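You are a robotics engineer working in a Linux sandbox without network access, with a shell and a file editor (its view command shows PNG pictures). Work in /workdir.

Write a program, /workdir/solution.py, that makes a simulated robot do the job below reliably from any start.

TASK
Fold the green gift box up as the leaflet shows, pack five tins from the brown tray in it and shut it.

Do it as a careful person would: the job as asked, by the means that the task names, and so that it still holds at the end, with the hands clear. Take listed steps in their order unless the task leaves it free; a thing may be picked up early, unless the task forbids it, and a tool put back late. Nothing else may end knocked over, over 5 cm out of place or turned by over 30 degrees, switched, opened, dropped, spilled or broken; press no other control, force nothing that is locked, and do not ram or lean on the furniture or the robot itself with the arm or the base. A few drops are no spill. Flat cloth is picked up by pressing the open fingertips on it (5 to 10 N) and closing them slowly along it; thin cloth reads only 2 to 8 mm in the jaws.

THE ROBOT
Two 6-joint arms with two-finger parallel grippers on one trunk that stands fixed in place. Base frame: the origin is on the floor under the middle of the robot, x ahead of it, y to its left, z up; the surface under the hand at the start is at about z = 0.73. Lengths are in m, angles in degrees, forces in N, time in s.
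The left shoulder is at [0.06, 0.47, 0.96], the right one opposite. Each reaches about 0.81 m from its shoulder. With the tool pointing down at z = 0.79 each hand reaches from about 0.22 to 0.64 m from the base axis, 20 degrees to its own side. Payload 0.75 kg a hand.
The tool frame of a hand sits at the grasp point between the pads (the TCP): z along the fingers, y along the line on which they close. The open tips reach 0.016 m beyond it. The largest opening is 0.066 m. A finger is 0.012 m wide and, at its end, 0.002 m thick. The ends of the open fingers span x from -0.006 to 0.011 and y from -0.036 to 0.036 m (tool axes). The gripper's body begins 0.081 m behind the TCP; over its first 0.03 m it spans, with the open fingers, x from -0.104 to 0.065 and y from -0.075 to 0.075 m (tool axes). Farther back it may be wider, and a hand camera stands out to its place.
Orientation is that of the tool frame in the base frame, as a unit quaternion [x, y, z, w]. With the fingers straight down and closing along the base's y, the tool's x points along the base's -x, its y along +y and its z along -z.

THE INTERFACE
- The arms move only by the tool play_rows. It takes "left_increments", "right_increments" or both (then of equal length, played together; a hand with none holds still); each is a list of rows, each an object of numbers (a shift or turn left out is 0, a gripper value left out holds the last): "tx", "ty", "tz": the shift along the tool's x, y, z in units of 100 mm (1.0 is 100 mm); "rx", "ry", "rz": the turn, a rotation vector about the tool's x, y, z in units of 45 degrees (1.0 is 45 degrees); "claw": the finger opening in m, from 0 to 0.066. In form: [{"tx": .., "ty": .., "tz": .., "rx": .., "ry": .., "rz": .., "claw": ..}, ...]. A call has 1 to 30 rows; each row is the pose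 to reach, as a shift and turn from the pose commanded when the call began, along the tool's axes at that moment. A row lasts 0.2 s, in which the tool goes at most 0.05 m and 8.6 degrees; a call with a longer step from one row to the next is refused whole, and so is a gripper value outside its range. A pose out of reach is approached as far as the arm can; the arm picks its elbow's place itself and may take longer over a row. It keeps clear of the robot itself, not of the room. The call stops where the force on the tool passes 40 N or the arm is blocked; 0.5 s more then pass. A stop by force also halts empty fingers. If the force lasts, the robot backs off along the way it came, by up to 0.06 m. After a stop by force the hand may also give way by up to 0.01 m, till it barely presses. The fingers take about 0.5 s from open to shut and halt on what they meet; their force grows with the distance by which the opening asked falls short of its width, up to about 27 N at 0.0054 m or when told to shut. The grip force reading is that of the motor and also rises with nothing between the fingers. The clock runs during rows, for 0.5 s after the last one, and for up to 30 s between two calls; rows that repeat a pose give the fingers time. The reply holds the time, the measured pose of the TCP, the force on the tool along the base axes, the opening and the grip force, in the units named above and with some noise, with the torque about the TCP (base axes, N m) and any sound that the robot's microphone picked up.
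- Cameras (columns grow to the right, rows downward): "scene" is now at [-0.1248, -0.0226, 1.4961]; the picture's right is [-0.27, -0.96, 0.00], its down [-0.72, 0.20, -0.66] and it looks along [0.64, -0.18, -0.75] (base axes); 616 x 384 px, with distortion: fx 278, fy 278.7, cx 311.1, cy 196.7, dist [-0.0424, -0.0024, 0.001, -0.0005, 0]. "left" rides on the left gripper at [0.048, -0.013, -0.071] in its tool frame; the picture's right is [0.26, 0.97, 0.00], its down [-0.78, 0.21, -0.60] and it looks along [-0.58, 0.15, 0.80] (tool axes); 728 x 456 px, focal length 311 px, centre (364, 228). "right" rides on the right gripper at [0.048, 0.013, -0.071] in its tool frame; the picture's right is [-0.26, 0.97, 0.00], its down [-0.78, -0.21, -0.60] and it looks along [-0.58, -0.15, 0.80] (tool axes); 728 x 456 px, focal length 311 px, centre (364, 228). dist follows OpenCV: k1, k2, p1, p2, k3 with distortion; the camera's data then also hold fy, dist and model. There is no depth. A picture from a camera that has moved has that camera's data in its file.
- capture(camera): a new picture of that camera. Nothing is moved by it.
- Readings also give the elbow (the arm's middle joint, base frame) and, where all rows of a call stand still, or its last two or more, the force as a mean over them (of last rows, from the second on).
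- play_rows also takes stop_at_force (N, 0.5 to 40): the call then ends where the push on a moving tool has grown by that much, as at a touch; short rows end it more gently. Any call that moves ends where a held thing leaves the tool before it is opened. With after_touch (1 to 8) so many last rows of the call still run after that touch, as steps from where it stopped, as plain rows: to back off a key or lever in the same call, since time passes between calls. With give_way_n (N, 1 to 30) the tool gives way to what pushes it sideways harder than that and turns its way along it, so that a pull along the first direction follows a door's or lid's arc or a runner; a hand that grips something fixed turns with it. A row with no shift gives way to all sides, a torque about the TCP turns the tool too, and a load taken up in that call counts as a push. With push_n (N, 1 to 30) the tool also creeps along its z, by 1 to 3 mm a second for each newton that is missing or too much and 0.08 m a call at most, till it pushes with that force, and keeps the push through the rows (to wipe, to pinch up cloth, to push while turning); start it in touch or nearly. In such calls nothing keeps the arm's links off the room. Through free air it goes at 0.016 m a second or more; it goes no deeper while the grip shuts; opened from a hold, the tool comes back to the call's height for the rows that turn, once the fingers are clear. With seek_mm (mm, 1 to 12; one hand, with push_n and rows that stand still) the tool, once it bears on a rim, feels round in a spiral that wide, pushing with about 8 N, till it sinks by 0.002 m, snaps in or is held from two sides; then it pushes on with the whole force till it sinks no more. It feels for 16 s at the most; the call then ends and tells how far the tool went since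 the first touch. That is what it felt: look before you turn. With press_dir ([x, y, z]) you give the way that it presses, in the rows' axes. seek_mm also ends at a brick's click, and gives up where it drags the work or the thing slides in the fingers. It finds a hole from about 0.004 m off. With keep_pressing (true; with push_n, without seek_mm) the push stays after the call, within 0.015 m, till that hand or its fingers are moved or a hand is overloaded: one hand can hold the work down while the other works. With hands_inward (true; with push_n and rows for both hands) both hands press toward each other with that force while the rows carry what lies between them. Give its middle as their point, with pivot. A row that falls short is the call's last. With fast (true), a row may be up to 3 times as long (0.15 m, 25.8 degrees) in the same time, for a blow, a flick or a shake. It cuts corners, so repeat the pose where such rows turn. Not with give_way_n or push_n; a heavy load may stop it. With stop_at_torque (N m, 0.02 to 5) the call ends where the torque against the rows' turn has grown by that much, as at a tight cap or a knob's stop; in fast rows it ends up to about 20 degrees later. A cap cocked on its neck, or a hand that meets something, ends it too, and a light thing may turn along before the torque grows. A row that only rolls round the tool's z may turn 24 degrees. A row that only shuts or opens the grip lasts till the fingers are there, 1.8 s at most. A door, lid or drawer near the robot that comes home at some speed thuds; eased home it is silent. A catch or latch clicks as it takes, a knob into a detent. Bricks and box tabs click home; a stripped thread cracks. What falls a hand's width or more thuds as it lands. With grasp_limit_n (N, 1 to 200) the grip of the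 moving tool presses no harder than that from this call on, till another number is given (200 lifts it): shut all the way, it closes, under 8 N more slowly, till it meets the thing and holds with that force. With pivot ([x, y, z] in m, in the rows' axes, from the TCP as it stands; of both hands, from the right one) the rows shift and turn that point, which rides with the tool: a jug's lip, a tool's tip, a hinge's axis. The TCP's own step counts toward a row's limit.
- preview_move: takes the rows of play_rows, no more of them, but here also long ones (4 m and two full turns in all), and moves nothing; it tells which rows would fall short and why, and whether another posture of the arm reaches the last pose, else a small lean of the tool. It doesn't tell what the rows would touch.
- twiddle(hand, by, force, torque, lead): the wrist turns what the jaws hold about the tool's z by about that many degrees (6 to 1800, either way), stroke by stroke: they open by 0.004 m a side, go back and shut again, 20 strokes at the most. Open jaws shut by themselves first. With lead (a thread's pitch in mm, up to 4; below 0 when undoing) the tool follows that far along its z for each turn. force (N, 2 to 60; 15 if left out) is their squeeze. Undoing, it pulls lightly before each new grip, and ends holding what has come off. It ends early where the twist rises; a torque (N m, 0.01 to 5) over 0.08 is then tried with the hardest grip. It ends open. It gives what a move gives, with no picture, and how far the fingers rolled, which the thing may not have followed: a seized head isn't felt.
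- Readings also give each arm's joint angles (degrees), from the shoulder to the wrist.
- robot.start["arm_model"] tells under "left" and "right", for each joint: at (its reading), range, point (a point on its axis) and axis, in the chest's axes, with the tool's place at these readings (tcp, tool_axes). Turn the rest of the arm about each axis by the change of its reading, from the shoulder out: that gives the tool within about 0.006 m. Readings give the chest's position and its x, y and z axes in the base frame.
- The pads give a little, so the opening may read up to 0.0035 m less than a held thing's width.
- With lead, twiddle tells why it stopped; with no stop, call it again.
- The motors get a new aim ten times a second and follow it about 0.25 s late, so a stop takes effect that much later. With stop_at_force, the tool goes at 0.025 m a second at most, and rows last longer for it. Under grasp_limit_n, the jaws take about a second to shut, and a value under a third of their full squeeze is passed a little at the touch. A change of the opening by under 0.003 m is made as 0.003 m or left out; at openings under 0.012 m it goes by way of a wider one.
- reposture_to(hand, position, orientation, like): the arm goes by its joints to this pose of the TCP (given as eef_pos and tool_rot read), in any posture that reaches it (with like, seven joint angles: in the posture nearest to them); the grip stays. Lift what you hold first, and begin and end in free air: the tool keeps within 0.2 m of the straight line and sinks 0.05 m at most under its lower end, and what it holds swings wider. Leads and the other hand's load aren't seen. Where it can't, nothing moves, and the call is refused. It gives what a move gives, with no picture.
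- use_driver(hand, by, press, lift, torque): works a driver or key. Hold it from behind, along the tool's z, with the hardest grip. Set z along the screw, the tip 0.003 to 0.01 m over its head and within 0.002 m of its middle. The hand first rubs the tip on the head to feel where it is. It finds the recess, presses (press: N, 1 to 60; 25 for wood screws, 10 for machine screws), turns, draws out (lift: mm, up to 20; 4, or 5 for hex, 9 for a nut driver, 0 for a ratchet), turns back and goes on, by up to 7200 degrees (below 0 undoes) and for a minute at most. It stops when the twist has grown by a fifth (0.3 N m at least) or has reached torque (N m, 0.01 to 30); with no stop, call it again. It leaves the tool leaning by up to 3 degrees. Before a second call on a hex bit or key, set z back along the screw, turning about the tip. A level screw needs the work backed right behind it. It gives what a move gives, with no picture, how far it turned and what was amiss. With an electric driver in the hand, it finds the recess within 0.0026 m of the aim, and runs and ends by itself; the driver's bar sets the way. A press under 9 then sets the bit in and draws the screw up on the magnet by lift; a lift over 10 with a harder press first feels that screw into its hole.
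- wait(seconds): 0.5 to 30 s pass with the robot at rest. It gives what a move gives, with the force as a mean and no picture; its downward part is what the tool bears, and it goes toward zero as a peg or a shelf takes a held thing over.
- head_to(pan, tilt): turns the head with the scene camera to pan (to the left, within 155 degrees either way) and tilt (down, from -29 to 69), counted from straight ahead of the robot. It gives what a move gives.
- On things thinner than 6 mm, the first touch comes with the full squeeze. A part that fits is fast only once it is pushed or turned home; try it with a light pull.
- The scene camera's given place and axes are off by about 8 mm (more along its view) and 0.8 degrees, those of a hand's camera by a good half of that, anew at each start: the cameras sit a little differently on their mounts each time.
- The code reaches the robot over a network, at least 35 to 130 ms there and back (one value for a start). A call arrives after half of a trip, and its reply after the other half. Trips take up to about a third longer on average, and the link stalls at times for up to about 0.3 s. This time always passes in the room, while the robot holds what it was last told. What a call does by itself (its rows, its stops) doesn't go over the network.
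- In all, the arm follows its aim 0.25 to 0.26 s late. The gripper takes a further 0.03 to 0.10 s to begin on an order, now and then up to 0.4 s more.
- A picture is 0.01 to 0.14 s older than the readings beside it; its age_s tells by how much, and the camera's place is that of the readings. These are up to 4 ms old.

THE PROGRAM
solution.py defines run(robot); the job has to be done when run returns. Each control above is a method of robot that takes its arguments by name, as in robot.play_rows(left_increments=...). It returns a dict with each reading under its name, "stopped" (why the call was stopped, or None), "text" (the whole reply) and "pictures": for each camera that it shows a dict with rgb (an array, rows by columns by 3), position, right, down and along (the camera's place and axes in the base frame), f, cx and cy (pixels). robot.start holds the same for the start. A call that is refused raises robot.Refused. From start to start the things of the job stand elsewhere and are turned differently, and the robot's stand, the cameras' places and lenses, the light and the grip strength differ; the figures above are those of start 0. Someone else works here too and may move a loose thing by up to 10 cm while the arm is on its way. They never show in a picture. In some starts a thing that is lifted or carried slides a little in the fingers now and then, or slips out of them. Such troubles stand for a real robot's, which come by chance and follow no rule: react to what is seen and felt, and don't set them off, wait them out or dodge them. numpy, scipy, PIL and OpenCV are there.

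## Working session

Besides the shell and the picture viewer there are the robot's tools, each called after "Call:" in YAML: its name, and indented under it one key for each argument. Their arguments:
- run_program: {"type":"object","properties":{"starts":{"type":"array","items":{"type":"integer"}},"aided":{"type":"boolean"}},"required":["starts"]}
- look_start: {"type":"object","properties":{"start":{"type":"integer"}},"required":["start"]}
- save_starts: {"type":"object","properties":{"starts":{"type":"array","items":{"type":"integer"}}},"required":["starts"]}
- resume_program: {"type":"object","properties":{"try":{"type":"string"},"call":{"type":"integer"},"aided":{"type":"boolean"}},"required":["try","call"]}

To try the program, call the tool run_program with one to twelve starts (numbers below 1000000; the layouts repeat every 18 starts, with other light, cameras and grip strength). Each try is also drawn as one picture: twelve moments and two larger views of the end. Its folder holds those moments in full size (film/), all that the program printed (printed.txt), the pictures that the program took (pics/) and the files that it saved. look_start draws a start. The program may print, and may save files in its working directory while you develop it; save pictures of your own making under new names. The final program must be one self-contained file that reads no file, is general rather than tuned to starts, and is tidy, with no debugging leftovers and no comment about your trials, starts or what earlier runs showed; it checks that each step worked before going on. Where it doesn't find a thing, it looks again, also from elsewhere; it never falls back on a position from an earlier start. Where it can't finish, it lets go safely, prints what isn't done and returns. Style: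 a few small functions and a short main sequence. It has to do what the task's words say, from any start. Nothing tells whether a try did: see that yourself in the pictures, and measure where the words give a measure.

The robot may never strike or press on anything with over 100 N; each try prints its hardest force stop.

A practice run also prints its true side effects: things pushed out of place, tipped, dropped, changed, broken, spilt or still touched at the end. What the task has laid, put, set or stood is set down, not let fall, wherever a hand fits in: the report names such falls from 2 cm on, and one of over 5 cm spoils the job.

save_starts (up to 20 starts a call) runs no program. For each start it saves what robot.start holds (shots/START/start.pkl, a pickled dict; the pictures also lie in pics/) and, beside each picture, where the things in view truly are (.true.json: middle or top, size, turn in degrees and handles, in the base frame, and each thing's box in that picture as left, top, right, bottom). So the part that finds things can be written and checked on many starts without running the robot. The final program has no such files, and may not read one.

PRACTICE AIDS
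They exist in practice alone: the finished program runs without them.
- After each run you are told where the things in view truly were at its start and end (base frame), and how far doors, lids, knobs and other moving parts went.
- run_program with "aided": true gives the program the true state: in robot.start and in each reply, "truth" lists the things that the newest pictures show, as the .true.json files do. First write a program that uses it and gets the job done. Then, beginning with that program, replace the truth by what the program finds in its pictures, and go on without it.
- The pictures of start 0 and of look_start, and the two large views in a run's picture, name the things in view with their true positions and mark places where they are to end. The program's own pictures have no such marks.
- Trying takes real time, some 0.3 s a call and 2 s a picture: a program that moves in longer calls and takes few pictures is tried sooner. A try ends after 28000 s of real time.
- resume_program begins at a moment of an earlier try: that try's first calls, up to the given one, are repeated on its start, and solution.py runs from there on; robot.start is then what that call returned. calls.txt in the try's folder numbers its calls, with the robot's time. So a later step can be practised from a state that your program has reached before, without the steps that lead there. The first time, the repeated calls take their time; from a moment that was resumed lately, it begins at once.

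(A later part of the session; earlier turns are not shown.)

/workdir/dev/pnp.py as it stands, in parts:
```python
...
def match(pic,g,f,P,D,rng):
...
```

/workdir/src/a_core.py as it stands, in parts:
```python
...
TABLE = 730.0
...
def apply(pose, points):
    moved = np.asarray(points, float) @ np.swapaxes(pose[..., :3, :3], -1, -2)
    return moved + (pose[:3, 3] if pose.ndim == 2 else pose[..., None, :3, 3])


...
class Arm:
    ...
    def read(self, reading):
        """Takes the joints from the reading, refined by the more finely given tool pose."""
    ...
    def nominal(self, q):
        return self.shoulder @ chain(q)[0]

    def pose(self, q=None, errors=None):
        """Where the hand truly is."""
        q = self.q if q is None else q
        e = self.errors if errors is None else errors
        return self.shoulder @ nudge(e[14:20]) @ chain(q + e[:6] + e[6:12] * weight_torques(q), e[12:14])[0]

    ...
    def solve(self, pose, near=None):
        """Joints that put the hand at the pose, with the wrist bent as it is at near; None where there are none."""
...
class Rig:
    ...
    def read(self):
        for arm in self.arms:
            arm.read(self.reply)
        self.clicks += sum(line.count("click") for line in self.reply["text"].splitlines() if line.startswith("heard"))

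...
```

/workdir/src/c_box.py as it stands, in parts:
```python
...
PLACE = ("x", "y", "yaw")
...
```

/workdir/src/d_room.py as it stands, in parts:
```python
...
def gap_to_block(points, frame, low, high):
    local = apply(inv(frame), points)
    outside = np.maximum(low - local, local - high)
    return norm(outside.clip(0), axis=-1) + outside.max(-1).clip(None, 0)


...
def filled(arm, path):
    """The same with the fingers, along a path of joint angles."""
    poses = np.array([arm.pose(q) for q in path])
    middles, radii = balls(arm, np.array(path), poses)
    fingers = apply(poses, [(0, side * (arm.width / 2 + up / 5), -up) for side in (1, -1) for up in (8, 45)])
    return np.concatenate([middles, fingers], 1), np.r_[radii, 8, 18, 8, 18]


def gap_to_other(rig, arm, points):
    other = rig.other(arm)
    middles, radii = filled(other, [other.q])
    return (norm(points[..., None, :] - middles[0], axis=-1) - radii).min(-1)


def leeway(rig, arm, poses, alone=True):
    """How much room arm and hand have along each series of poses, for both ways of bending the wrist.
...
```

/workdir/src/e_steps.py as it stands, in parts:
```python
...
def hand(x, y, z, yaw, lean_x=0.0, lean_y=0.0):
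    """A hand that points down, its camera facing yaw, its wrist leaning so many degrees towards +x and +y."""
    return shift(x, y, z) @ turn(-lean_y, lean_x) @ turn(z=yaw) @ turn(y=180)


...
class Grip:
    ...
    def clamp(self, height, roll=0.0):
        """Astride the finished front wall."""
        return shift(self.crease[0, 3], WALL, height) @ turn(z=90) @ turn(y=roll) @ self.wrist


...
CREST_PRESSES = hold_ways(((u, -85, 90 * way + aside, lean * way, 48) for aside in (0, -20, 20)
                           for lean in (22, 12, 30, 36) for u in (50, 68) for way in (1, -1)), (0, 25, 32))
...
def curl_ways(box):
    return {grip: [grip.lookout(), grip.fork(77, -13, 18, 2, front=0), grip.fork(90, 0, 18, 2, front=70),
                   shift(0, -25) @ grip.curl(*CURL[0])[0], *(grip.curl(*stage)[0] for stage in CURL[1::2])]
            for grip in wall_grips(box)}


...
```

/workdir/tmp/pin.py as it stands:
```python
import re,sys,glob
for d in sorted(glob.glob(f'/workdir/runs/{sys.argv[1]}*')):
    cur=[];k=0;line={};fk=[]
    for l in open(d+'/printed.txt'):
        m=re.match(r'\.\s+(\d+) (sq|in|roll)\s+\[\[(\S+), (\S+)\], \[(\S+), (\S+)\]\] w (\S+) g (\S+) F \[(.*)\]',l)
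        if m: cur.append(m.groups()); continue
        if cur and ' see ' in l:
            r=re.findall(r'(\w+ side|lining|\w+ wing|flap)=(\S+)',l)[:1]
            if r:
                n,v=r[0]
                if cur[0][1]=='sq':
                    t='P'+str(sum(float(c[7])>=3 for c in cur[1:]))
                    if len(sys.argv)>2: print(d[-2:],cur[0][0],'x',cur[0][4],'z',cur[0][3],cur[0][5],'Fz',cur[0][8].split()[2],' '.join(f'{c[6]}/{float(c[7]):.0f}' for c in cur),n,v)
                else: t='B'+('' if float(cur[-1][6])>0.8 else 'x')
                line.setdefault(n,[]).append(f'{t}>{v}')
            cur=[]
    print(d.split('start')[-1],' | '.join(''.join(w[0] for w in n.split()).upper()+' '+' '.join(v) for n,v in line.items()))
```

```bash
cd /workdir && for s in 2 5; do grep -B6 -A2 '!!' runs/056_start$s/printed.txt | cut -c1-150; done; grep -m1 -B7 'Setback' runs/056_start9/printed.txt | cut -c1-150; python3 tmp/pin.py 056_start7 v | grep 'far side'; cat dev/lib.py; cat tmp/tr.py
```

```text
SLIDE [390.6 260.5  17. ] -> [399. 284.  17.]
. choose left 6 (0, 60, 270, 0) room 19.0 [-0. 52. 47.]
 163 see [391. 261.  17.] far wing=31/25
 170 see [398. 277.  17.] far wing=31/25
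. choose left 10  room -1.0 [12. 52. 60.]
. 173 see [398. 277.  17.] 
   !! 174 left hand out of reach, approached as far as the arm can: row 7 (row 7: the arm would meet the robot's body; short by 0.008 m and 0.0 degree
Setback the left arm fell short
177 back [0.391, 0.27, 0.732] 17.0 0 RLW=25 RS=1
. 215 see [434. 377.  25.] 
.  223 sq     [[-38.4, 0.9], [19.1, 3.0]] w 57.5 g 11.4 F [-8 -4 13] 
.  224 sq     [[-26.4, 7.2], [20.0, 3.4]] w 46.6 g 0.1 F [-7 -2  8] 
 229 see [442. 378.  24.] near wing=8/1
. choose left 22  room 10.0 [27. 59. 52.]
. 232 see [442. 378.  24.] 
   !! 233 left hand out of reach, approached as far as the arm can: row 8 (row 8: the arm would meet the robot's body; short by 0.003 m and 0.0 degree
Setback the left arm fell short
236 back [0.433, 0.392, 0.732] 24.0 0 LLW=1 RLW=60 RS=1
.  159 sq     [[-40.6, 9.9], [21.8, 3.6]] w 62.7 g 14.7 F [14  6 22] 
.  160 sq     [[-36.7, 18.1], [22.7, 3.6]] w 61.2 g 13.2 F [15  5 20] 
.  161 sq     [[-21.5, 22.6], [19.7, 4.0]] w 45.2 g 0.2 F [ 9  2 14] 
 166 see [311. 307.   2.] far wing=12/13
. choose left 25  room 8.0 [31. 55. 64.]
. 169 see [310. 308.   2.] 
.  173 in     [[-45.9, 2.9], [-8.1, 11.5]] w 38.8 g 0.2 F [-1  0  7] 
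Setback the left arm: stopped in row 5 (left hand): the held thing left the tool; the commanded pose is now the measured one
t7 166 x 14.4 z 0.8 3.1 Fz 22 60.3/16 58.7/15 45.0/0 far side -2/0
t7 180 x 13.7 z 1.0 3.2 Fz 23 60.8/13 59.4/17 44.3/0 far side -2/0
t7 194 x 14.1 z 0.7 3.1 Fz 21 61.8/13 47.0/0 far side -1/0
t7 205 x 13.6 z 1.0 3.3 Fz 21 61.3/11 58.1/15 44.6/0 far side -1/0
t7 218 x 12.9 z 0.8 3.3 Fz 23 61.8/14 45.3/0 far side -1/0
t7 230 x 13.9 z 1.1 3.6 Fz 19 62.1/12 58.2/15 56.3/15 44.2/0 far side -0/1
t7 256 x 12.2 z 0.6 3.0 Fz 21 60.6/14 58.1/16 56.3/15 54.9/11 51.8/9 far side 15/17
import glob,pickle,json
exec(''.join(open(f).read() for f in sorted(glob.glob('/workdir/src/*.py'))))
np.set_printoptions(suppress=True,linewidth=200,precision=1)
def start(s): return pickle.load(open(f'/workdir/shots/{s}/start.pkl','rb'))
def things(s):
    T={}
    for f in glob.glob(f'/workdir/shots/{s}/pics/*.true.json'):
        for t in json.load(open(f))['things']:
            if t['name']=='tin': T.setdefault('tins',set()).add(tuple(t['centre']))
            else: T.setdefault(t['name'],t)
    return T
TN={'front':'front wall','rim':'wall top','lining':'inner wall','back':'back wall','lid':'lid','flap':'lid flap'}
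for _a,_b in(('near','left'),('far','right')):
    for _n in('side','front ear','back ear'): TN[f'{_a} {_n}']=f'{_b} {_n}'
    TN[f'{_a} wing']=f'{_b} lid wing'
def pics(run):
    d=glob.glob(f'/workdir/runs/{run}*')[0]; out={}
    for name,cam,pose,truth,arms,state,ask in pickle.load(open(d+'/pics.pkl','rb')):
        T={t['name'].replace('green gift box','').strip() or 'box':t for t in truth or []}
        def load(name=name,cam=cam,pose=pose):
            v=View({**cam,'rgb':cv2.imread(f'{d}/{name}.jpg')[...,::-1]}); v.pose=pose; return v
        out[int(name[1:5])]=dict(name=name,load=load,T=T,truth=truth,arms=arms,state=state,ask=ask)
    return out
def mkbox(state,T=None,off=(-4,-2,0)):
    b=Box((0,0,0)); b.state.update(state)
    if T:
        if 'box' in T: b.state.update(x=T['box']['centre'][0]*1000+off[0],y=T['box']['centre'][1]*1000+off[1],yaw=T['box']['yaw']+off[2])
        b.state.update({k:T[TN[k]]['now'] for k in TN if TN[k] in T})
    return b
def overlay(view,*boxes,text=''):
    im=np.ascontiguousarray(view.rgb.astype(np.uint8)[...,::-1])
    for b,c in zip(boxes,((0,0,255),(255,255,0),(255,0,255))):
        for n,f in b.frames().items():
            cv2.polylines(im,[(view.project(apply(f,edge_points(PANELS[n][1],4)[0]))*16).astype(np.int32)],True,c,1,cv2.LINE_AA,4)
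    if im.shape[1]>700: im=np.ascontiguousarray(im[::-1,::-1])
    im=cv2.resize(im,(728,456)); cv2.putText(im,text,(5,18),0,0.6,(0,255,255),2); return im
def montage(ims,cols=3,sc=0.66):
    ims=[cv2.resize(i,None,fx=sc,fy=sc,interpolation=cv2.INTER_AREA) for i in ims]; ims+=[ims[0]*0]*(-len(ims)%cols)
    cv2.imwrite('/workdir/tmp/a.jpg',np.vstack([np.hstack(ims[i:i+cols]) for i in range(0,len(ims),cols)]))
import sys
exec(open('/workdir/dev/lib.py').read())
d=glob.glob(f'/workdir/runs/{sys.argv[1]}*')[0]
for t in pickle.load(open(d+'/trace.pkl','rb')):
    if int(sys.argv[2])<=t['n']<=int(sys.argv[3]): print(t['n'],t['arm'],t['pose'][:3,3],t['q']/DEG,'dq',(t['q']-t['goal'])/DEG,'aim',(t['aimq']-t['goal'])/DEG,t['F'],round(t['w'],1),t['stopped'] or '')
```

```bash
cd /workdir && cat > tmp/pin2.py <<'E'
import re,sys,glob
rows=[]
for d in sorted(sum((glob.glob(f'/workdir/runs/{r}*') for r in sys.argv[1:]),[])):
    cur=[];ch=None;last={}
    for l in open(d+'/printed.txt'):
        m=re.match(r'\. choose left (\d+)\s+room \S+ (.*)',l)
        if m: ch=int(m.group(1)); q=m.group(2)
        m=re.match(r'\.\s+(\d+) (sq|rolled)\s+\[\[(\S+), (\S+)\], \[(\S+), (\S+)\]\] w (\S+) g (\S+) F \[(.*)\]',l)
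        if m: cur.append(m.groups()); continue
        if cur and ' see ' in l:
            r=re.findall(r'(\w+ side|lining|\w+ wing|flap)=\S+/(\S+)',l)[:1]
            if r:
                n,v=r[0]; v=float(v)
                if last.get(n,0)<2 and n!='lining':
                    k=sum(float(c[7])>=3 for c in cur[1:])
                    rows.append((k,f"{d.split('/')[-1].replace('_start','_'):7}{n:10} lean {(0,10,-10)[ch//6%3]:3} yaw {ch//3%2} st {ch%3} x {cur[0][4]} z {cur[0][3]} {cur[0][5]} w {cur[0][6]} {cur[min(1,len(cur)-1)][6]} F {cur[0][8]} | {cur[min(1,len(cur)-1)][8]}"))
                last[n]=v
            cur=[]
for k,r in sorted(rows): print(k,r)
E
python3 tmp/pin2.py 055 056
```

```text
0 055_10 far side   lean   0 yaw 0 st 2 x 9.4 z 2.4 4.2 w 53.1 45.1 F 14 -3 17 | 12 -4 19
0 056_5  near wing  lean  10 yaw 1 st 1 x 19.1 z 0.9 3.0 w 57.5 46.6 F -8 -4 13 | -7 -2  8
0 056_7  far side   lean -10 yaw 0 st 1 x 12.9 z 0.8 3.3 w 61.8 45.3 F 11 -8 23 |  6 -6 26
0 056_7  far side   lean -10 yaw 0 st 1 x 14.1 z 0.7 3.1 w 61.8 47.0 F  14 -11  21 |  6 -5 26
1 055_0  near side  lean  10 yaw 1 st 0 x 11.2 z 1.0 3.5 w 62.4 62.1 F -12   5  29 | -15   9  28
1 055_0  near side  lean  10 yaw 1 st 0 x 12.1 z 1.1 3.6 w 63.0 62.4 F -11   6  27 | -14   8  25
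1 055_10 far side   lean   0 yaw 0 st 0 x 15.8 z -0.4 2.4 w 63.0 62.7 F 11 -2 22 | 16 -7 21
1 055_10 far side   lean   0 yaw 0 st 0 x 15.9 z -0.4 2.5 w 65.0 63.4 F 11 -1 25 | 15 -6 22
1 055_5  far side   lean   0 yaw 0 st 1 x 16.1 z -0.5 2.2 w 62.0 58.8 F 12  2 18 | 14 -1 20
1 056_1  far side   lean -10 yaw 0 st 1 x 13.6 z 1.1 3.6 w 61.9 60.4 F 14 -8 21 | 15 -9 22
1 056_2  near side  lean  10 yaw 1 st 1 x 12.5 z 0.6 3.2 w 62.1 61.5 F -8 -1 25 | -13   2  23
1 056_7  far side   lean -10 yaw 0 st 1 x 13.6 z 1.0 3.3 w 61.3 58.1 F 12 -8 21 |  14 -11  22
1 056_7  far side   lean -10 yaw 0 st 1 x 13.7 z 1.0 3.2 w 60.8 59.4 F 13 -8 23 |  11 -10  22
1 056_7  far side   lean -10 yaw 0 st 1 x 14.4 z 0.8 3.1 w 60.3 58.7 F 11 -7 22 |  15 -11  21
2 055_0  near side  lean   0 yaw 1 st 2 x 13.3 z 0.4 2.7 w 64.0 63.4 F -11   5  28 | -14   7  26
2 055_13 near side  lean  10 yaw 1 st 1 x 11.8 z 0.9 3.4 w 61.3 61.0 F -10   6  24 | -11   8  24
2 055_3  near side  lean   0 yaw 1 st 1 x 11.9 z 0.2 2.3 w 61.0 60.5 F -10   4  26 | -12   6  27
2 056_2  near side  lean  10 yaw 1 st 1 x 12.6 z 0.5 3.0 w 62.2 61.9 F -10   1  28 | -12   2  25
2 056_5  far side   lean -10 yaw 0 st 2 x 15.5 z 0.7 3.1 w 63.6 61.9 F  7  4 19 | 14  2 21
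2 056_7  far side   lean -10 yaw 0 st 1 x 13.9 z 1.1 3.6 w 62.1 58.2 F  11 -10  19 | 12 -9 20
2 056_7  far wing   lean  10 yaw 1 st 0 x 20.8 z 0.8 2.9 w 62.1 61.4 F 18 -1 20 | 18 -1 20
2 056_7  near side  lean  10 yaw 1 st 0 x 14.4 z 1.0 3.5 w 63.7 63.2 F -11   0  22 | -12   0  23
2 056_9  far wing   lean  10 yaw 1 st 2 x 21.6 z 1.1 3.4 w 63.5 62.7 F 16  3 19 | 14  6 22
3 055_10 far side   lean   0 yaw 0 st 0 x 13.7 z 0.2 2.6 w 62.7 61.4 F 14 -4 23 | 14 -7 21
3 055_10 near side  lean   0 yaw 1 st 0 x 10.7 z 0.9 3.5 w 61.4 60.8 F -10  -2  28 | -9  0 18
3 055_5  far side   lean   0 yaw 0 st 1 x 14.6 z -0.3 2.2 w 61.6 57.1 F 11  2 22 | 15  0 20
3 056_4  far wing   lean  10 yaw 1 st 2 x 24.0 z 0.5 2.7 w 64.5 63.8 F 13  7 19 | 11  9 21
4 055_0  far side   lean -10 yaw 0 st 2 x 14.0 z 1.5 3.8 w 62.4 62.1 F 12 -4 23 | 15 -6 22
4 055_0  far wing   lean -10 yaw 0 st 1 x 22.1 z 0.8 3.3 w 63.4 62.4 F 10  3 22 | 12  0 20
4 055_0  flap       lean   0 yaw 0 st 0 x 21.6 z -0.1 2.7 w 63.7 63.0 F  0  9 28 | -2  8 22
4 055_0  near wing  lean  10 yaw 1 st 1 x 20.3 z 0.8 3.3 w 63.4 62.7 F -12   2  30 | -12   4  24
4 055_12 far side   lean -10 yaw 0 st 2 x 13.4 z 0.9 3.0 w 63.5 62.9 F 16 -6 22 | 18 -6 20
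4 055_12 near side  lean   0 yaw 1 st 0 x 13.3 z -0.3 2.5 w 62.3 59.7 F -7 -4 28 | -4 -6 20
4 055_13 far side   lean   0 yaw 0 st 0 x 15.2 z -0.2 2.3 w 63.2 62.1 F 14 -4 20 | 15 -6 23
4 055_3  far side   lean   0 yaw 0 st 2 x 18.1 z -1.0 1.9 w 63.9 63.5 F 16 -2 21 | 15 -3 21
4 056_1  far side   lean -10 yaw 0 st 1 x 13.4 z 1.8 4.1 w 60.4 59.7 F 10 -5 16 |  15 -10  21
4 056_1  far wing   lean  10 yaw 1 st 1 x 21.6 z 1.1 3.5 w 62.3 61.6 F 21  0 22 | 20 -1 21
4 056_1  near side  lean  10 yaw 1 st 0 x 13.6 z 1.2 3.7 w 63.1 62.7 F -8 -2 24 | -11   1  23
4 056_1  near wing  lean -10 yaw 1 st 0 x 21.2 z 0.7 3.4 w 64.2 63.5 F -9  2 30 | -18  -1  28
4 056_2  far side   lean   0 yaw 0 st 0 x 14.6 z 0.4 3.0 w 63.9 63.4 F 10  1 24 |  9  2 24
4 056_2  far wing   lean -10 yaw 0 st 1 x 21.2 z 1.2 3.3 w 61.9 61.2 F 12  1 21 | 15  0 20
4 056_4  far side   lean   0 yaw 0 st 2 x 15.3 z -0.5 2.2 w 64.7 64.3 F 13  1 21 | 15 -1 21
4 056_4  near side  lean   0 yaw 1 st 0 x 14.4 z -0.4 2.3 w 63.2 63.0 F -7 -3 22 | -10   2  26
4 056_4  near wing  lean  10 yaw 1 st 1 x 20.9 z 0.4 2.7 w 60.7 60.3 F -10   2  25 | -11   3  26
4 056_5  far wing   lean  10 yaw 1 st 2 x 21.6 z 0.7 2.8 w 63.4 62.8 F 11  9 21 | 11  9 20
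4 056_5  near side  lean  10 yaw 1 st 1 x 12.4 z 0.6 3.1 w 61.7 61.3 F -9 -3 28 | -14  -2  27
4 056_7  far side   lean -10 yaw 0 st 1 x 12.2 z 0.6 3.0 w 60.6 58.1 F  14 -11  21 |  13 -11  22
4 056_7  near wing  lean -10 yaw 0 st 0 x 20.2 z 0.7 3.1 w 63.0 62.4 F -11   4  29 | -17   1  26
```

```bash
cd /workdir && grep -m1 -B9 -A8 '!! 381' runs/055_start13/printed.txt | cut -c1-170; python3 tmp/tr.py 055_start13 374 396 | cut -c1-210; grep -B3 -A12 -m1 'choose left .*-85' runs/055_start0/printed.txt | cut -c1-150
```

```text
 325 see [327. 266.  -0.] rim=26/1
.  328 in     [[-9.6, 32.8], [6.8, 35.8]] w 16.7 g 0.1 F [-1  0 -6] 
. 334 see [315.  51.   7.] 
. choose left 0 (0, 10, 75, 35) room 15.0 [-49.  36. -91.]
 337 see [315.  51.   7.] rim=26/1
. choose right 1  room 15.0 [-0. 62. 54.]
 343 see [316.  52.   7.] err [0.9 2.6 0. ] mis [0.1 0.3] rim=26/1 lining=30/54
.  344 in     [[-29.3, 22.0], [-4.5, 27.6]] w 25.4 g 0.0 F [-5 -6  5] 
. choose left 31 (68, -85, -110, -36, 48) room 10.0 [-43.  48.  86.]
   !! 381 left hand out of reach, approached as far as the arm can: row 1 (row 1: the arm would meet the other arm; short by 0.026 m and 3.0 degrees)
Setback: the left arm fell short
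384 back [0.324, 0.057, 0.733] 7.0 1 BW=-1 FW=90 IW=120 LFE=90 LS=88 RBE=83 RFE=90 RS=88 WT=60
ATTEMPT FAILED 387 the left arm: stopped in row 3 (left hand): the force on the tool passed its limit at 40 N (the readings are from after the stop); the commanded pose i
   !! 395 heard: thud
. choose left 7 (45, 30) room 20.0 [-31.  76. -86.]
 398 see [334.  -0.   8.] front=50/50 rim=50/33 lining=4/72
. choose left 0 (0, 10, 75, 35) room 15.0 [ -44.   38. -101.]
 401 see [334.  -0.   8.] lining=6/72
374 left [389.6  -0.1 812.6] [-44.   40.8  80.8 -42.7  45.4  88. ] dq [-0.2  0.5 -0.4  0.7  0.3 -0.3] aim [-0.   0.7 -0.8  0.5  0.3  0. ] [-9.8, 8.3, 1.8] 3.5 
375 left [392.6 -23.2 788.7] [-45.7  46.5  74.8 -42.1  44.5  85.8] dq [-0.1  0.3  0.3  0.7 -0.1 -0.2] aim [-0.1  0.6  0.2  0.1 -0.3  0.1] [-0.7, 1.7, 2.7] 3.5 
376 left [394.1 -25.2 792.2] [-45.7  46.5  74.3 -42.1  44.8  85.7] dq [-0.1  0.2 -0.3  0.7  0.1 -0.3] aim [ 0.1 -1.2 -0.7  0.1  0.2  0.1] [0.1, -0.4, -5.6] 3.5 
377 left [393.8 -24.8 791.7] [-45.7  46.4  74.4 -42.1  44.7  85.6] dq [-0.1  0.2 -0.1  0.7  0.1 -0.4] aim [ 0.1 -1.2  0.3  0.1 -0.3  0.1] [10.8, -9.0, -5.7] 3.5 
378 left [393.8 -24.7 791.9] [-45.7  46.4  74.4 -42.1  44.7  85.6] dq [-0.1  0.2 -0.1  0.7  0.1 -0.4] aim [ 0.1 -1.2  0.3  0.1 -0.3  0.1] [10.2, -9.5, -4.5] 3.5 
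379 left [391.8 -21.8 780.4] [-45.6  47.3  74.9 -42.6  44.2  86.6] dq [-0.   0.   0.4  0.9  0.4 -0.5] aim [ 0.   1.2  0.8  0.9 -0.1  0.1] [-7.6, 8.7, 13.0] 3.2 
380 left [379.8 -21.6 763. ] [-46.7  48.7  75.4 -42.2  43.7  86.9] dq [-1.   1.4  0.9  1.3 -0.1 -0.1] aim [-1.1  1.7  1.2  1.4 -0.3  0.1] [2.5, -1.6, 2.1] 3.5 
381 left [377.6 -18.6 756.4] [-46.7  49.2  75.7 -41.6  43.7  86.9] dq [0. 0. 0. 0. 0. 0.] aim [-1.1  3.9  2.5  2.6 -0.   0.1] [0.8, -1.2, 2.7] 3.5 
385 left [399.  -27.4 804.3] [-45.4  45.2  74.7 -43.2  44.   86.2] dq [ 1.3 -3.4 -1.  -1.9 -0.1 -0.2] aim [ 0.1 -1.2  0.3  0.3  0.3 -0.2] [0.8, -0.8, -5.3] 17.5 
386 left [400.3 -15.9 858.1] [-44.6  39.4  73.7 -37.7  50.7  78.7] dq [ 2.1 -1.  -0.9 -1.5 -0.7  0.1] aim [ 0.1 -1.2 -0.6  0.4  0.3 -0.2] [11.3, -10.2, -18.2] 17.8 
387 left [400.   -9.6 868.3] [-44.1  38.9  71.9 -35.7  54.6  75.3] dq [0. 0. 0. 0. 0. 0.] aim [ 0.  0. -0.  0.  0. -0.] [5.8, -5.2, 1.9] 17.8 stopped in row 3 (left hand): the force on the tool passed its limit
388 left [378.2 -17.8 978.8] [-46.6  32.4  61.2 -29.8  69.3  65.2] dq [ 0.1 -0.1  0.4  0.  -0.3  0.1] aim [-0.1 -1.2 -0.7  0.4  0.3 -0.2] [1.7, -1.1, -5.5] 17.5 
390 left [ 329.4  560.1 1016.1] [ 19.3 -13.1 109.2   1.1  82.4  50.3] dq [-0.1  0.6  0.2  0.2  0.1 -0.3] aim [-0.1 -0.4 -0.7  0.   0.3 -0.2] [1.5, 1.3, -5.3] 65.6 
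391 right [303.  -39.5 762.4] [59.7 42.2 80.8  0.  55.8 52. ] dq [-0.  -0.8  0.  -0.  -0.1 -0.1] aim [-0.1 -1.8 -0.3 -0.2  0.   0.3] [1.5, 3.6, 0.5] 22.4 
392 right [302.3 -39.4 845.2] [59.9 34.5 77.4 -0.  66.8 52.2] dq [ 0.1 -0.6 -0.1 -0.1 -0.3  0.3] aim [-0.  -1.8 -0.7  0.1  0.  -0. ] [1.3, 2.0, -7.1] 22.4 
393 right [301.4 -39.9 905.7] [59.9 30.6 72.1  0.1 75.9 51.8] dq [ 0.1 -0.7  0.1 -0.  -0.4 -0. ] aim [ 0.  -1.7 -0.7  0.1  0.  -0. ] [1.6, 3.7, -6.1] 22.7 
394 right [300.9 -41.4 984.7] [59.9 28.7 60.2  0.1 89.9 51.9] dq [ 0.1 -0.8  0.4 -0.1 -0.5  0.2] aim [ 0.1 -1.7 -0.7  0.1  0.  -0. ] [1.0, 2.2, -5.3] 22.7 
395 right [ 331.7 -560.6 1019.3] [-17.2 -11.8 107.4   1.8  84.6 -49.9] dq [-0.8  0.2 -0.1  1.1 -0.3 -0.9] aim [-0.1 -0.8 -0.2  0.1 -0.3 -0. ] [8.4, -3.0, 3.3] 65.9 
396 left [384.8  38.7 890.8] [-40.9  37.9  68.  -30.3  73.5 -83.1] dq [-0.1  0.9  0.1  0.3 -0.2  0.2] aim [-0.1  0.4 -0.7  0.1 -0.3 -0.1] [-9.7, 8.2, 0.3] 65.6 
. choose right 3  room 7.0 [-11.  58.  54.]
 342 see [317. 127.  17.] lining=46/54
.  343 in     [[-27.7, 26.2], [-4.4, 31.6]] w 24.0 g 0.1 F [-5 -8  3] 
. choose left 30 (68, -85, 70, 36, 48) room 21.0 [-52.  39. -84.]
.  384 top    [-33, -84, 25, 0, -1, 2] w 9.0 g 9.7 F [ 1  4 11] 
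   !! 385 heard: click, click
.  385 top    [-34, -84, 20, -1, -1, -3] w 9.3 g 8.3 F [ 0  2 12] 
.  386 top    [-35, -85, 19, -1, -1, -4] w 9.0 g 7.8 F [ 1  1 12] 
.  387 top    [-37, -86, 11, -4, -3, -11] w 9.6 g 5.4 F [1 3 8] 
.  388 top    [-38, -88, 11, -4, -4, -12] w 8.3 g 27.3 F [-2 -6  1] 
.  390 top    [-38, -80, 6, 0, -3, -4] w 30.4 g 0.1 F [-1 -4  1] 
 394 see [310. 133.  19.] rim=90/82 lining=90/97
MARK front call 395 t 730.7
SLIDE [309.9 132.9  19.2] -> [366. 125.  15.]
. choose left 11  room 19.0 [  -9.   44. -144.]
 398 see [308. 131.  19.] rim=90/82 lining=90/97
```

```bash
cd /workdir && python3 tmp/tr.py 055_start0 376 385 | cut -c1-70,150-230; cat > tmp/t11.py <<'E'
exec(open('/workdir/dev/lib.py').read())
def load(run,mark):
    st=pickle.load(open(glob.glob(f'/workdir/runs/{run}')[0]+f'/state_{mark}.pkl','rb'))
    rig=object.__new__(Rig); rig.arms=[object.__new__(Arm),object.__new__(Arm)]; rig.left,rig.right=rig.arms
    for a,d in zip(rig.arms,st['arms']): a.__dict__.update(d)
    for k,v in st['rig'].items():
        if isinstance(v,tuple) and len(v)==3 and isinstance(v[0],str):
            o=object.__new__(globals()[v[1]]); o.__dict__.update(v[2]); v=o
        setattr(rig,k,v)
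    return rig
if __name__=='__main__':
  for s in (0,13,3):
    rig=load(f'055_start{s}','ears')
    for a in rig.arms:
        q=a.solve(hand(350,100*a.side,TABLE+20,0)); print(a.name,apply(a.nominal(q),(0,0,-120))-apply(a.pose(q),(0,0,-120)))
    for place in ((316,52,7),(380,150,0))[:2 if s==0 else 0]:
        rig.box.state.update(zip(PLACE,place)); print(place)
        for g,w in curl_ways(rig.box).items():
            room,first=leeway(rig,rig.right,rig.box.pose()@np.array([w]))
            q=rig.right.solve(rig.box.pose()@g.clamp(17))
            if q is None: continue
            rig.right.q=q; rig.right.width=9
            r=leeway(rig,rig.left,rig.box.pose()@np.array(list(CREST_PRESSES.values())),alone=False)[0].max(0).reshape(3,4,2,2)
            print(room.max().round(),'by lean 22,12,30,36: u50',r[:,:,0].max((0,2)).round(),'u68',r[:,:,1].max((0,2)).round(),'by aside',r[:,0,1].round().tolist())
E
python3 tmp/t11.py
```

```text
376 right [313.9  32.9 755.7] [ 65.9  50.2  67.6 -12.9  55.8  54.8] dq.5, 16.7] 8.0 
377 left [310.6 137.7 806.1] [-35.5  21.9 126.8 -88.5  36.8 -44.1] dq  -6.0] 20.2 
378 left [399.6  89.6 814.9] [-35.2  33.6  95.5 -49.2  45.1 -82.8] dq  1.8] 2.6 
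379 left [402.2  76.4 792.1] [-36.5  37.7  93.  -50.4  43.  -82.4] dq  3.2] 2.6 
380 left [403.3  76.3 793.2] [-36.5  37.5  93.  -50.4  42.8 -82.3] dq  -6.1] 2.6 
381 left [403.2  77.2 786.9] [-36.4  38.2  93.2 -51.3  42.3 -80.4] dq  15.6] 1.9 
382 left [403.7  76.4 786.8] [-36.5  38.3  93.2 -51.4  42.  -80.3] dq  20.1] 1.6 
383 left [403.9  75.9 786.8] [-36.6  38.3  93.1 -51.2  41.8 -80.5] dq  26.3] 1.9 
384 right [308.2  42.3 754.6] [ 66.8  50.5  67.5 -13.   54.2  54.7] dq 10.9] 9.0 
385 right [307.2  41.9 749.4] [ 66.9  51.   67.4 -13.2  54.   55.2] dq 11.8] 9.3 
left [13.9 -3.6  1. ]
right [ 7.3 -4.9 -0.3]
(316, 52, 7)
-17.0 by lean 22,12,30,36: u50 [ 4. -3. 10. 12.] u68 [ 8.  3. 11. 10.] by aside [[8.0, 1.0], [8.0, 7.0], [-17.0, -19.0]]
15.0 by lean 22,12,30,36: u50 [-13. -20.  -6.  -1.] u68 [ -7. -17.  -0.   2.] by aside [[-32.0, -9.0], [-33.0, -7.0], [-31.0, -26.0]]
-91.0 by lean 22,12,30,36: u50 [11.  6. 15. 14.] u68 [12.  3. 14. 15.] by aside [[12.0, 7.0], [8.0, 7.0], [-8.0, -9.0]]
-1.0 by lean 22,12,30,36: u50 [-15. -22. -10.  -7.] u68 [ -2. -15.   1.   4.] by aside [[-11.0, -14.0], [-13.0, -2.0], [-20.0, -30.0]]
-39.0 by lean 22,12,30,36: u50 [13.  6. 16. 14.] u68 [12.  6. 14. 15.] by aside [[12.0, 11.0], [8.0, 7.0], [-6.0, 0.0]]
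-6.0 by lean 22,12,30,36: u50 [ 3.  0.  9. 12.] u68 [ 8.  3. 14. 15.] by aside [[3.0, -8.0], [8.0, 7.0], [-21.0, -31.0]]
(380, 150, 0)
-73.0 by lean 22,12,30,36: u50 [13. 12. 15. 15.] u68 [13.  9. 16. 17.] by aside [[13.0, 7.0], [10.0, 10.0], [-8.0, -9.0]]
-7.0 by lean 22,12,30,36: u50 [-15. -22. -10.  -7.] u68 [ -2. -15.   1.   4.] by aside [[-11.0, -14.0], [-13.0, -2.0], [-20.0, -30.0]]
-12.0 by lean 22,12,30,36: u50 [14. 12. 19. 19.] u68 [15. 12. 16. 17.] by aside [[15.0, 15.0], [10.0, 10.0], [-1.0, 0.0]]
-6.0 by lean 22,12,30,36: u50 [ 3.  0.  9. 13.] u68 [10.  9. 16. 17.] by aside [[3.0, -8.0], [10.0, 10.0], [-21.0, -31.0]]
left [1.  2.9 0.6]
right [8.5 3.  0.5]
left [ 9.2 14.8  0.1]
right [20.5 10.7  2.1]
```

```bash
cd /workdir && cat > tmp/t12.py <<'E'
__name__='x'
exec(open('/workdir/tmp/t11.py').read())
import re
for d in sorted(glob.glob('/workdir/runs/05[0-9]*')):
    for l in open(d+'/printed.txt'):
        m=re.search(r'!! (\d+) (\w+) hand out of reach.*would meet (the \S+ \w+)',l)
        if not m: continue
        tr=pickle.load(open(d+'/trace.pkl','rb')); n=int(m.group(1))
        rig=load('055_start0','ready')
        for t in tr:
            if t['n']<=n: a=getattr(rig,t['arm']); a.q=t['q']; a.width=t['w']; a.errors=a.errors*0
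        a=getattr(rig,m.group(2)); mid,r=filled(a,[a.q])
        g=gap_to_block(mid[0],np.eye(4),(-400,-700,795),(174,700,843))-r if 'body' in l else gap_to_other(rig,a,mid[0])-r
        print(d[-11:],n,m.group(3),g.min().round(1),g.argmin(),mid[0][g.argmin()])
E
python3 tmp/t12.py; cat tmp/t10.py; cat dev/plan.py
```

```text
/054_start3 190 the robot's body 15.7 20 [206.1 152.5 853.4]
055_start13 381 the other arm -19.7 8 [380.6 -15.9 908.5]
/056_start2 174 the robot's body 4.6 2 [191.6 399.7 853.8]
/056_start5 233 the robot's body 5.8 2 [194.5 459.7 850.3]
exec(open('/workdir/dev/plan.py').read())
for s,rig in rigs(map(int,sys.argv[1:])):
    t=time.time(); print(s,end=' '); B=rig.box; L,R=rig.arms
    for a in rig.arms: a.q=a.solve(parked(a))
    B.state.update({n:88 for n in PANELS if n not in('bottom','back','lid')})
    stage(rig,'back',[(R,BOTTOM_HOLDS),(L,back_ways(B))]); B.state['back']=26
    W=np.array(sorted(things(s)['tins']))*1000; W[:,2]=736
    for k in range(7):
        tins=apply(inv(B.pose()),W); packed=abs(tins[:,:2]).max(1)<62
        if packed.all(): break
        index,spot=(norm(tins,axis=1)+1e4*packed).argmin(),free_spot(tins[packed])
        ways=carry_ways(rig,tins[index],spot,np.delete(tins,index,0))
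        arm=max(rig.arms[::-1],key=lambda arm:min(ROOMY,room_for(rig,arm,ways)))
        r=room_for(rig,arm,ways)
        if r<3:
            p=B.pose(); stage(rig,'slide',[(R,{way[1:]:ways[way][-2:] for way in ways})])
            if abs(p-B.pose()).max()>0: W[packed]=apply(B.pose(),tins[packed]); continue
        try: w,q=choose(rig,arm,ways)
        except Failed as e: w=e
        print(arm.name[0],round(r),np.array(w),end=' '); W[index]=apply(B.pose(),spot)
    print(round(time.time()-t))
exec(open('/workdir/dev/lib.py').read())
import time,sys
class Fake: pass
def rigs(which=range(18)):
    R=pickle.load(open('/workdir/tmp/rooms.pkl','rb'))
    for s in which:
        f=Fake(); f.start=start(s); rig=Rig(f); rig.room=object.__new__(Room); rig.room.__dict__.update(R[s][0]); rig.box=Box([0,0,0]); rig.box.state.update(R[s][1])
        if s==8: rig.room.leaflet=on_table(565,130,8)@turn(y=27)
        if s==11: rig.room.leaflet=on_table(635,240,0)@turn(y=27)
        yield s,rig
def room_now(rig,tasks): return min(leeway(rig,a,rig.box.pose()@np.array(list(w.values())))[0].max() for a,w in tasks)
def stage(rig,tag,tasks):
    r0=room_now(rig,tasks); p=best_place(rig,tasks)
    if p is not None: rig.box.put(on_table(*p))
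    print(f'| {tag} {r0:.0f}'+(f'>{room_now(rig,tasks):.0f} {p.round().astype(int)}' if p is not None else ''),end=' ')
```

```bash
cd /workdir && sed -n 1,62p src/b_vision.py; grep -h ' see ' runs/055_start0/printed.txt | grep mis | cut -c1-140 | tail -22
```

```text
# ---------------------------------------------------------------- pictures

class View:
    """A picture with its camera."""

    def __init__(self, picture):
        self.rgb = cv2.GaussianBlur(np.asarray(picture["rgb"], np.float32), (0, 0), 0.8)
        self.pose = shift(*np.multiply(picture["position"], 1000))
        self.pose[:3, :3] = Rotation.from_matrix(np.c_[picture["right"], picture["down"], picture["along"]]).as_matrix()
        self.focal = np.array([picture["f"], picture.get("fy", picture["f"])])
        self.centre = np.array([picture["cx"], picture["cy"]]) - 0.5
        self.dist = np.array(picture.get("dist", np.zeros(5)), float)
        r, g, b = self.rgb.transpose(2, 0, 1)
        self.green = np.min([(g - r) / (g + r + 12) / 0.13 - 0.3, (g - b) / (g + b + 12) / 0.04 + 0.3, g / 20 - 1], 0).clip(0, 1)
        self.red = np.clip((r - 1.5 * g + 0.5 * b - 22) / 16, 0, 1)
        # For or against card at each pixel; a dark hand or a red tin may hide it.
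        self.vote = self.green - (1 - self.green) * np.clip((r - 70) / 30, 0, 1) * (1 - cv2.dilate(self.red, None, iterations=2))
        self.card = self.vote[::2, ::2].copy()

    def project(self, points, pose=None):
        local = apply(inv(self.pose if pose is None else pose), points)
        flat = np.clip(local[..., :2] / np.maximum(local[..., 2:], 1), -1.5, 1.5)
        square = (flat**2).sum(-1, keepdims=True)
        k1, k2, p1, p2, k3 = self.dist
        radial = 1 + square * (k1 + square * (k2 + square * k3)) + 2 * (flat @ [p2, p1])[..., None]
        return (flat * radial + square * [p2, p1]) * self.focal + self.centre

    def sample(self, image, pixels):
        return map_coordinates(image, [pixels[..., 1], pixels[..., 0]], order=1, cval=np.nan)

    def from_above(self, image, xs, ys, z):
        """The image as a map of the level plane at height z; rows go with x and columns with y."""
        pixels = self.project(np.stack(np.meshgrid(xs, ys, [z], indexing="ij"), -1)[:, :, 0]).astype(np.float32)
        return cv2.remap(image.astype(np.float32), pixels[..., 0], pixels[..., 1], cv2.INTER_LINEAR)

    def find_edges(self, points, along, reach, pose=None, dark=False):
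        """Looks across the given edges for the border of the green card, or of a dark finger.

        The card lies to the right of the way along. Gives which were found, their pixels and their normals.
        """
        pixels = self.project(points, pose)
        normals = (self.project(points + along * 0.1, pose) - pixels)[:, ::-1] * [-1, 1]
        normals /= norm(normals, axis=1, keepdims=True) + 1e-12
        offsets = np.arange(-reach - 3, reach + 3.1, 0.5)
        lines = pixels[:, None] + normals[:, None] * offsets[:, None]
        r, g, green = (self.sample(image, lines) for image in (self.rgb[..., 0], self.rgb[..., 1], self.green))
        if dark:
            rise, fits = np.gradient(g, axis=1), g[:, 10:] > 1.3 * g[:, :-10]
        else:
            rise = np.gradient(r - g, axis=1)
            fits = (green[:, :-10] > 0.6) & (green[:, 10:] < 0.35) & (r[:, 10:] > 1.2 * r[:, :-10])
        rise = np.nan_to_num(rise).clip(0)
        score = rise[:, 5:-5] * fits * np.exp(-0.5 * (offsets[5:-5] / reach) ** 2)
        weights = rise**2 * (abs(offsets - offsets[5:-5][score.argmax(1), None]) < 2.6) + 1e-12
        offset = weights @ offsets / weights.sum(1) + 0.2
        return score.max(1) > 0.5, pixels + normals * offset[:, None], normals


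def fit(model, guess, spread, reaches, start=None):
    """Adjusts parameters until the model's edges lie on those in the pictures.

    model(parameters) lists (view, camera pose, edge points, edge directions, dark).
 146 see [400. 249. -11.] err [0.1 0.5 0.1] mis [2.1 0.9] near side=4/0
 162 see [409. 247. -10.] err [ 0.2 -0.5  0.3] mis [1.5 0.6] near side=7/4
 165 see [409. 248. -10.] err [0.1 0.5 0.4] mis [1.6 0.8] 
 181 see [420. 244.  -9.] err [ 0.1 -0.1  1. ] mis [1.9 1. ] near side=22/20 far back ear=0/5
 222 see [410. 250. -10.] err [ 0.4 -0.2  0.4] mis [1.5 0.7] 
 232 see [409. 248. -10.] err [0.4 0.1 0.3] mis [1.5 0.6] near front ear=83/82
 457 see [398. 119.   1.] err [4.1 0.6 0.8] mis [4.1 0.2] rim=91/82 lining=91/97
 493 see [406. 112.  -4.] err [0.6 0.1 0.9] mis [0.1 1.6] near wing=96/94
 540 see [339.  56.  -5.] err [ 4.6 -1.   0.5] mis [0.6 0.2] rim=91/82 lining=91/97
 544 see [337.  57.  -5.] err [ 2.8 -0.2  0.1] mis [0.4 0.1] rim=91/82 lining=91/97
 571 see [339.  56.  -6.] err [ 3.3 -0.   0.5] mis [0.6] near wing=95/90
 587 see [339.  56.  -6.] err [2.7 0.3 0.4] mis [0.7] near wing=95/90
 596 see [339.  57.  -6.] err [2.4 1.4 0.6] mis [11.7  1. ] rim=91/82
 604 see [339.  57.  -6.] err [2.6 0.8 0.5] mis [0.6] 
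 613 see [338.  57.  -6.] err [1.4 1.3 0.6] mis [3.9 0.9] rim=91/82 lining=91/97
 634 see [337.  57.  -6.] err [0.7 0.9 0.5] mis [12.3  0.7] rim=91/82 lining=91/97 near back ear=88/83
 650 see [337.  57.  -6.] err [1.3 1.1 0.6] mis [4.7 0.8] rim=89/82 lining=89/97 near back ear=91/83
 660 see [339.  57.  -5.] err [2.9 1.5 1.1] mis [0.7] 
 674 see [337.  58.  -5.] err [1.  1.7 1.2] mis [14.9  1.3] lining=83/97 lid=76/72 flap=87/80 near back ear=84/90
```

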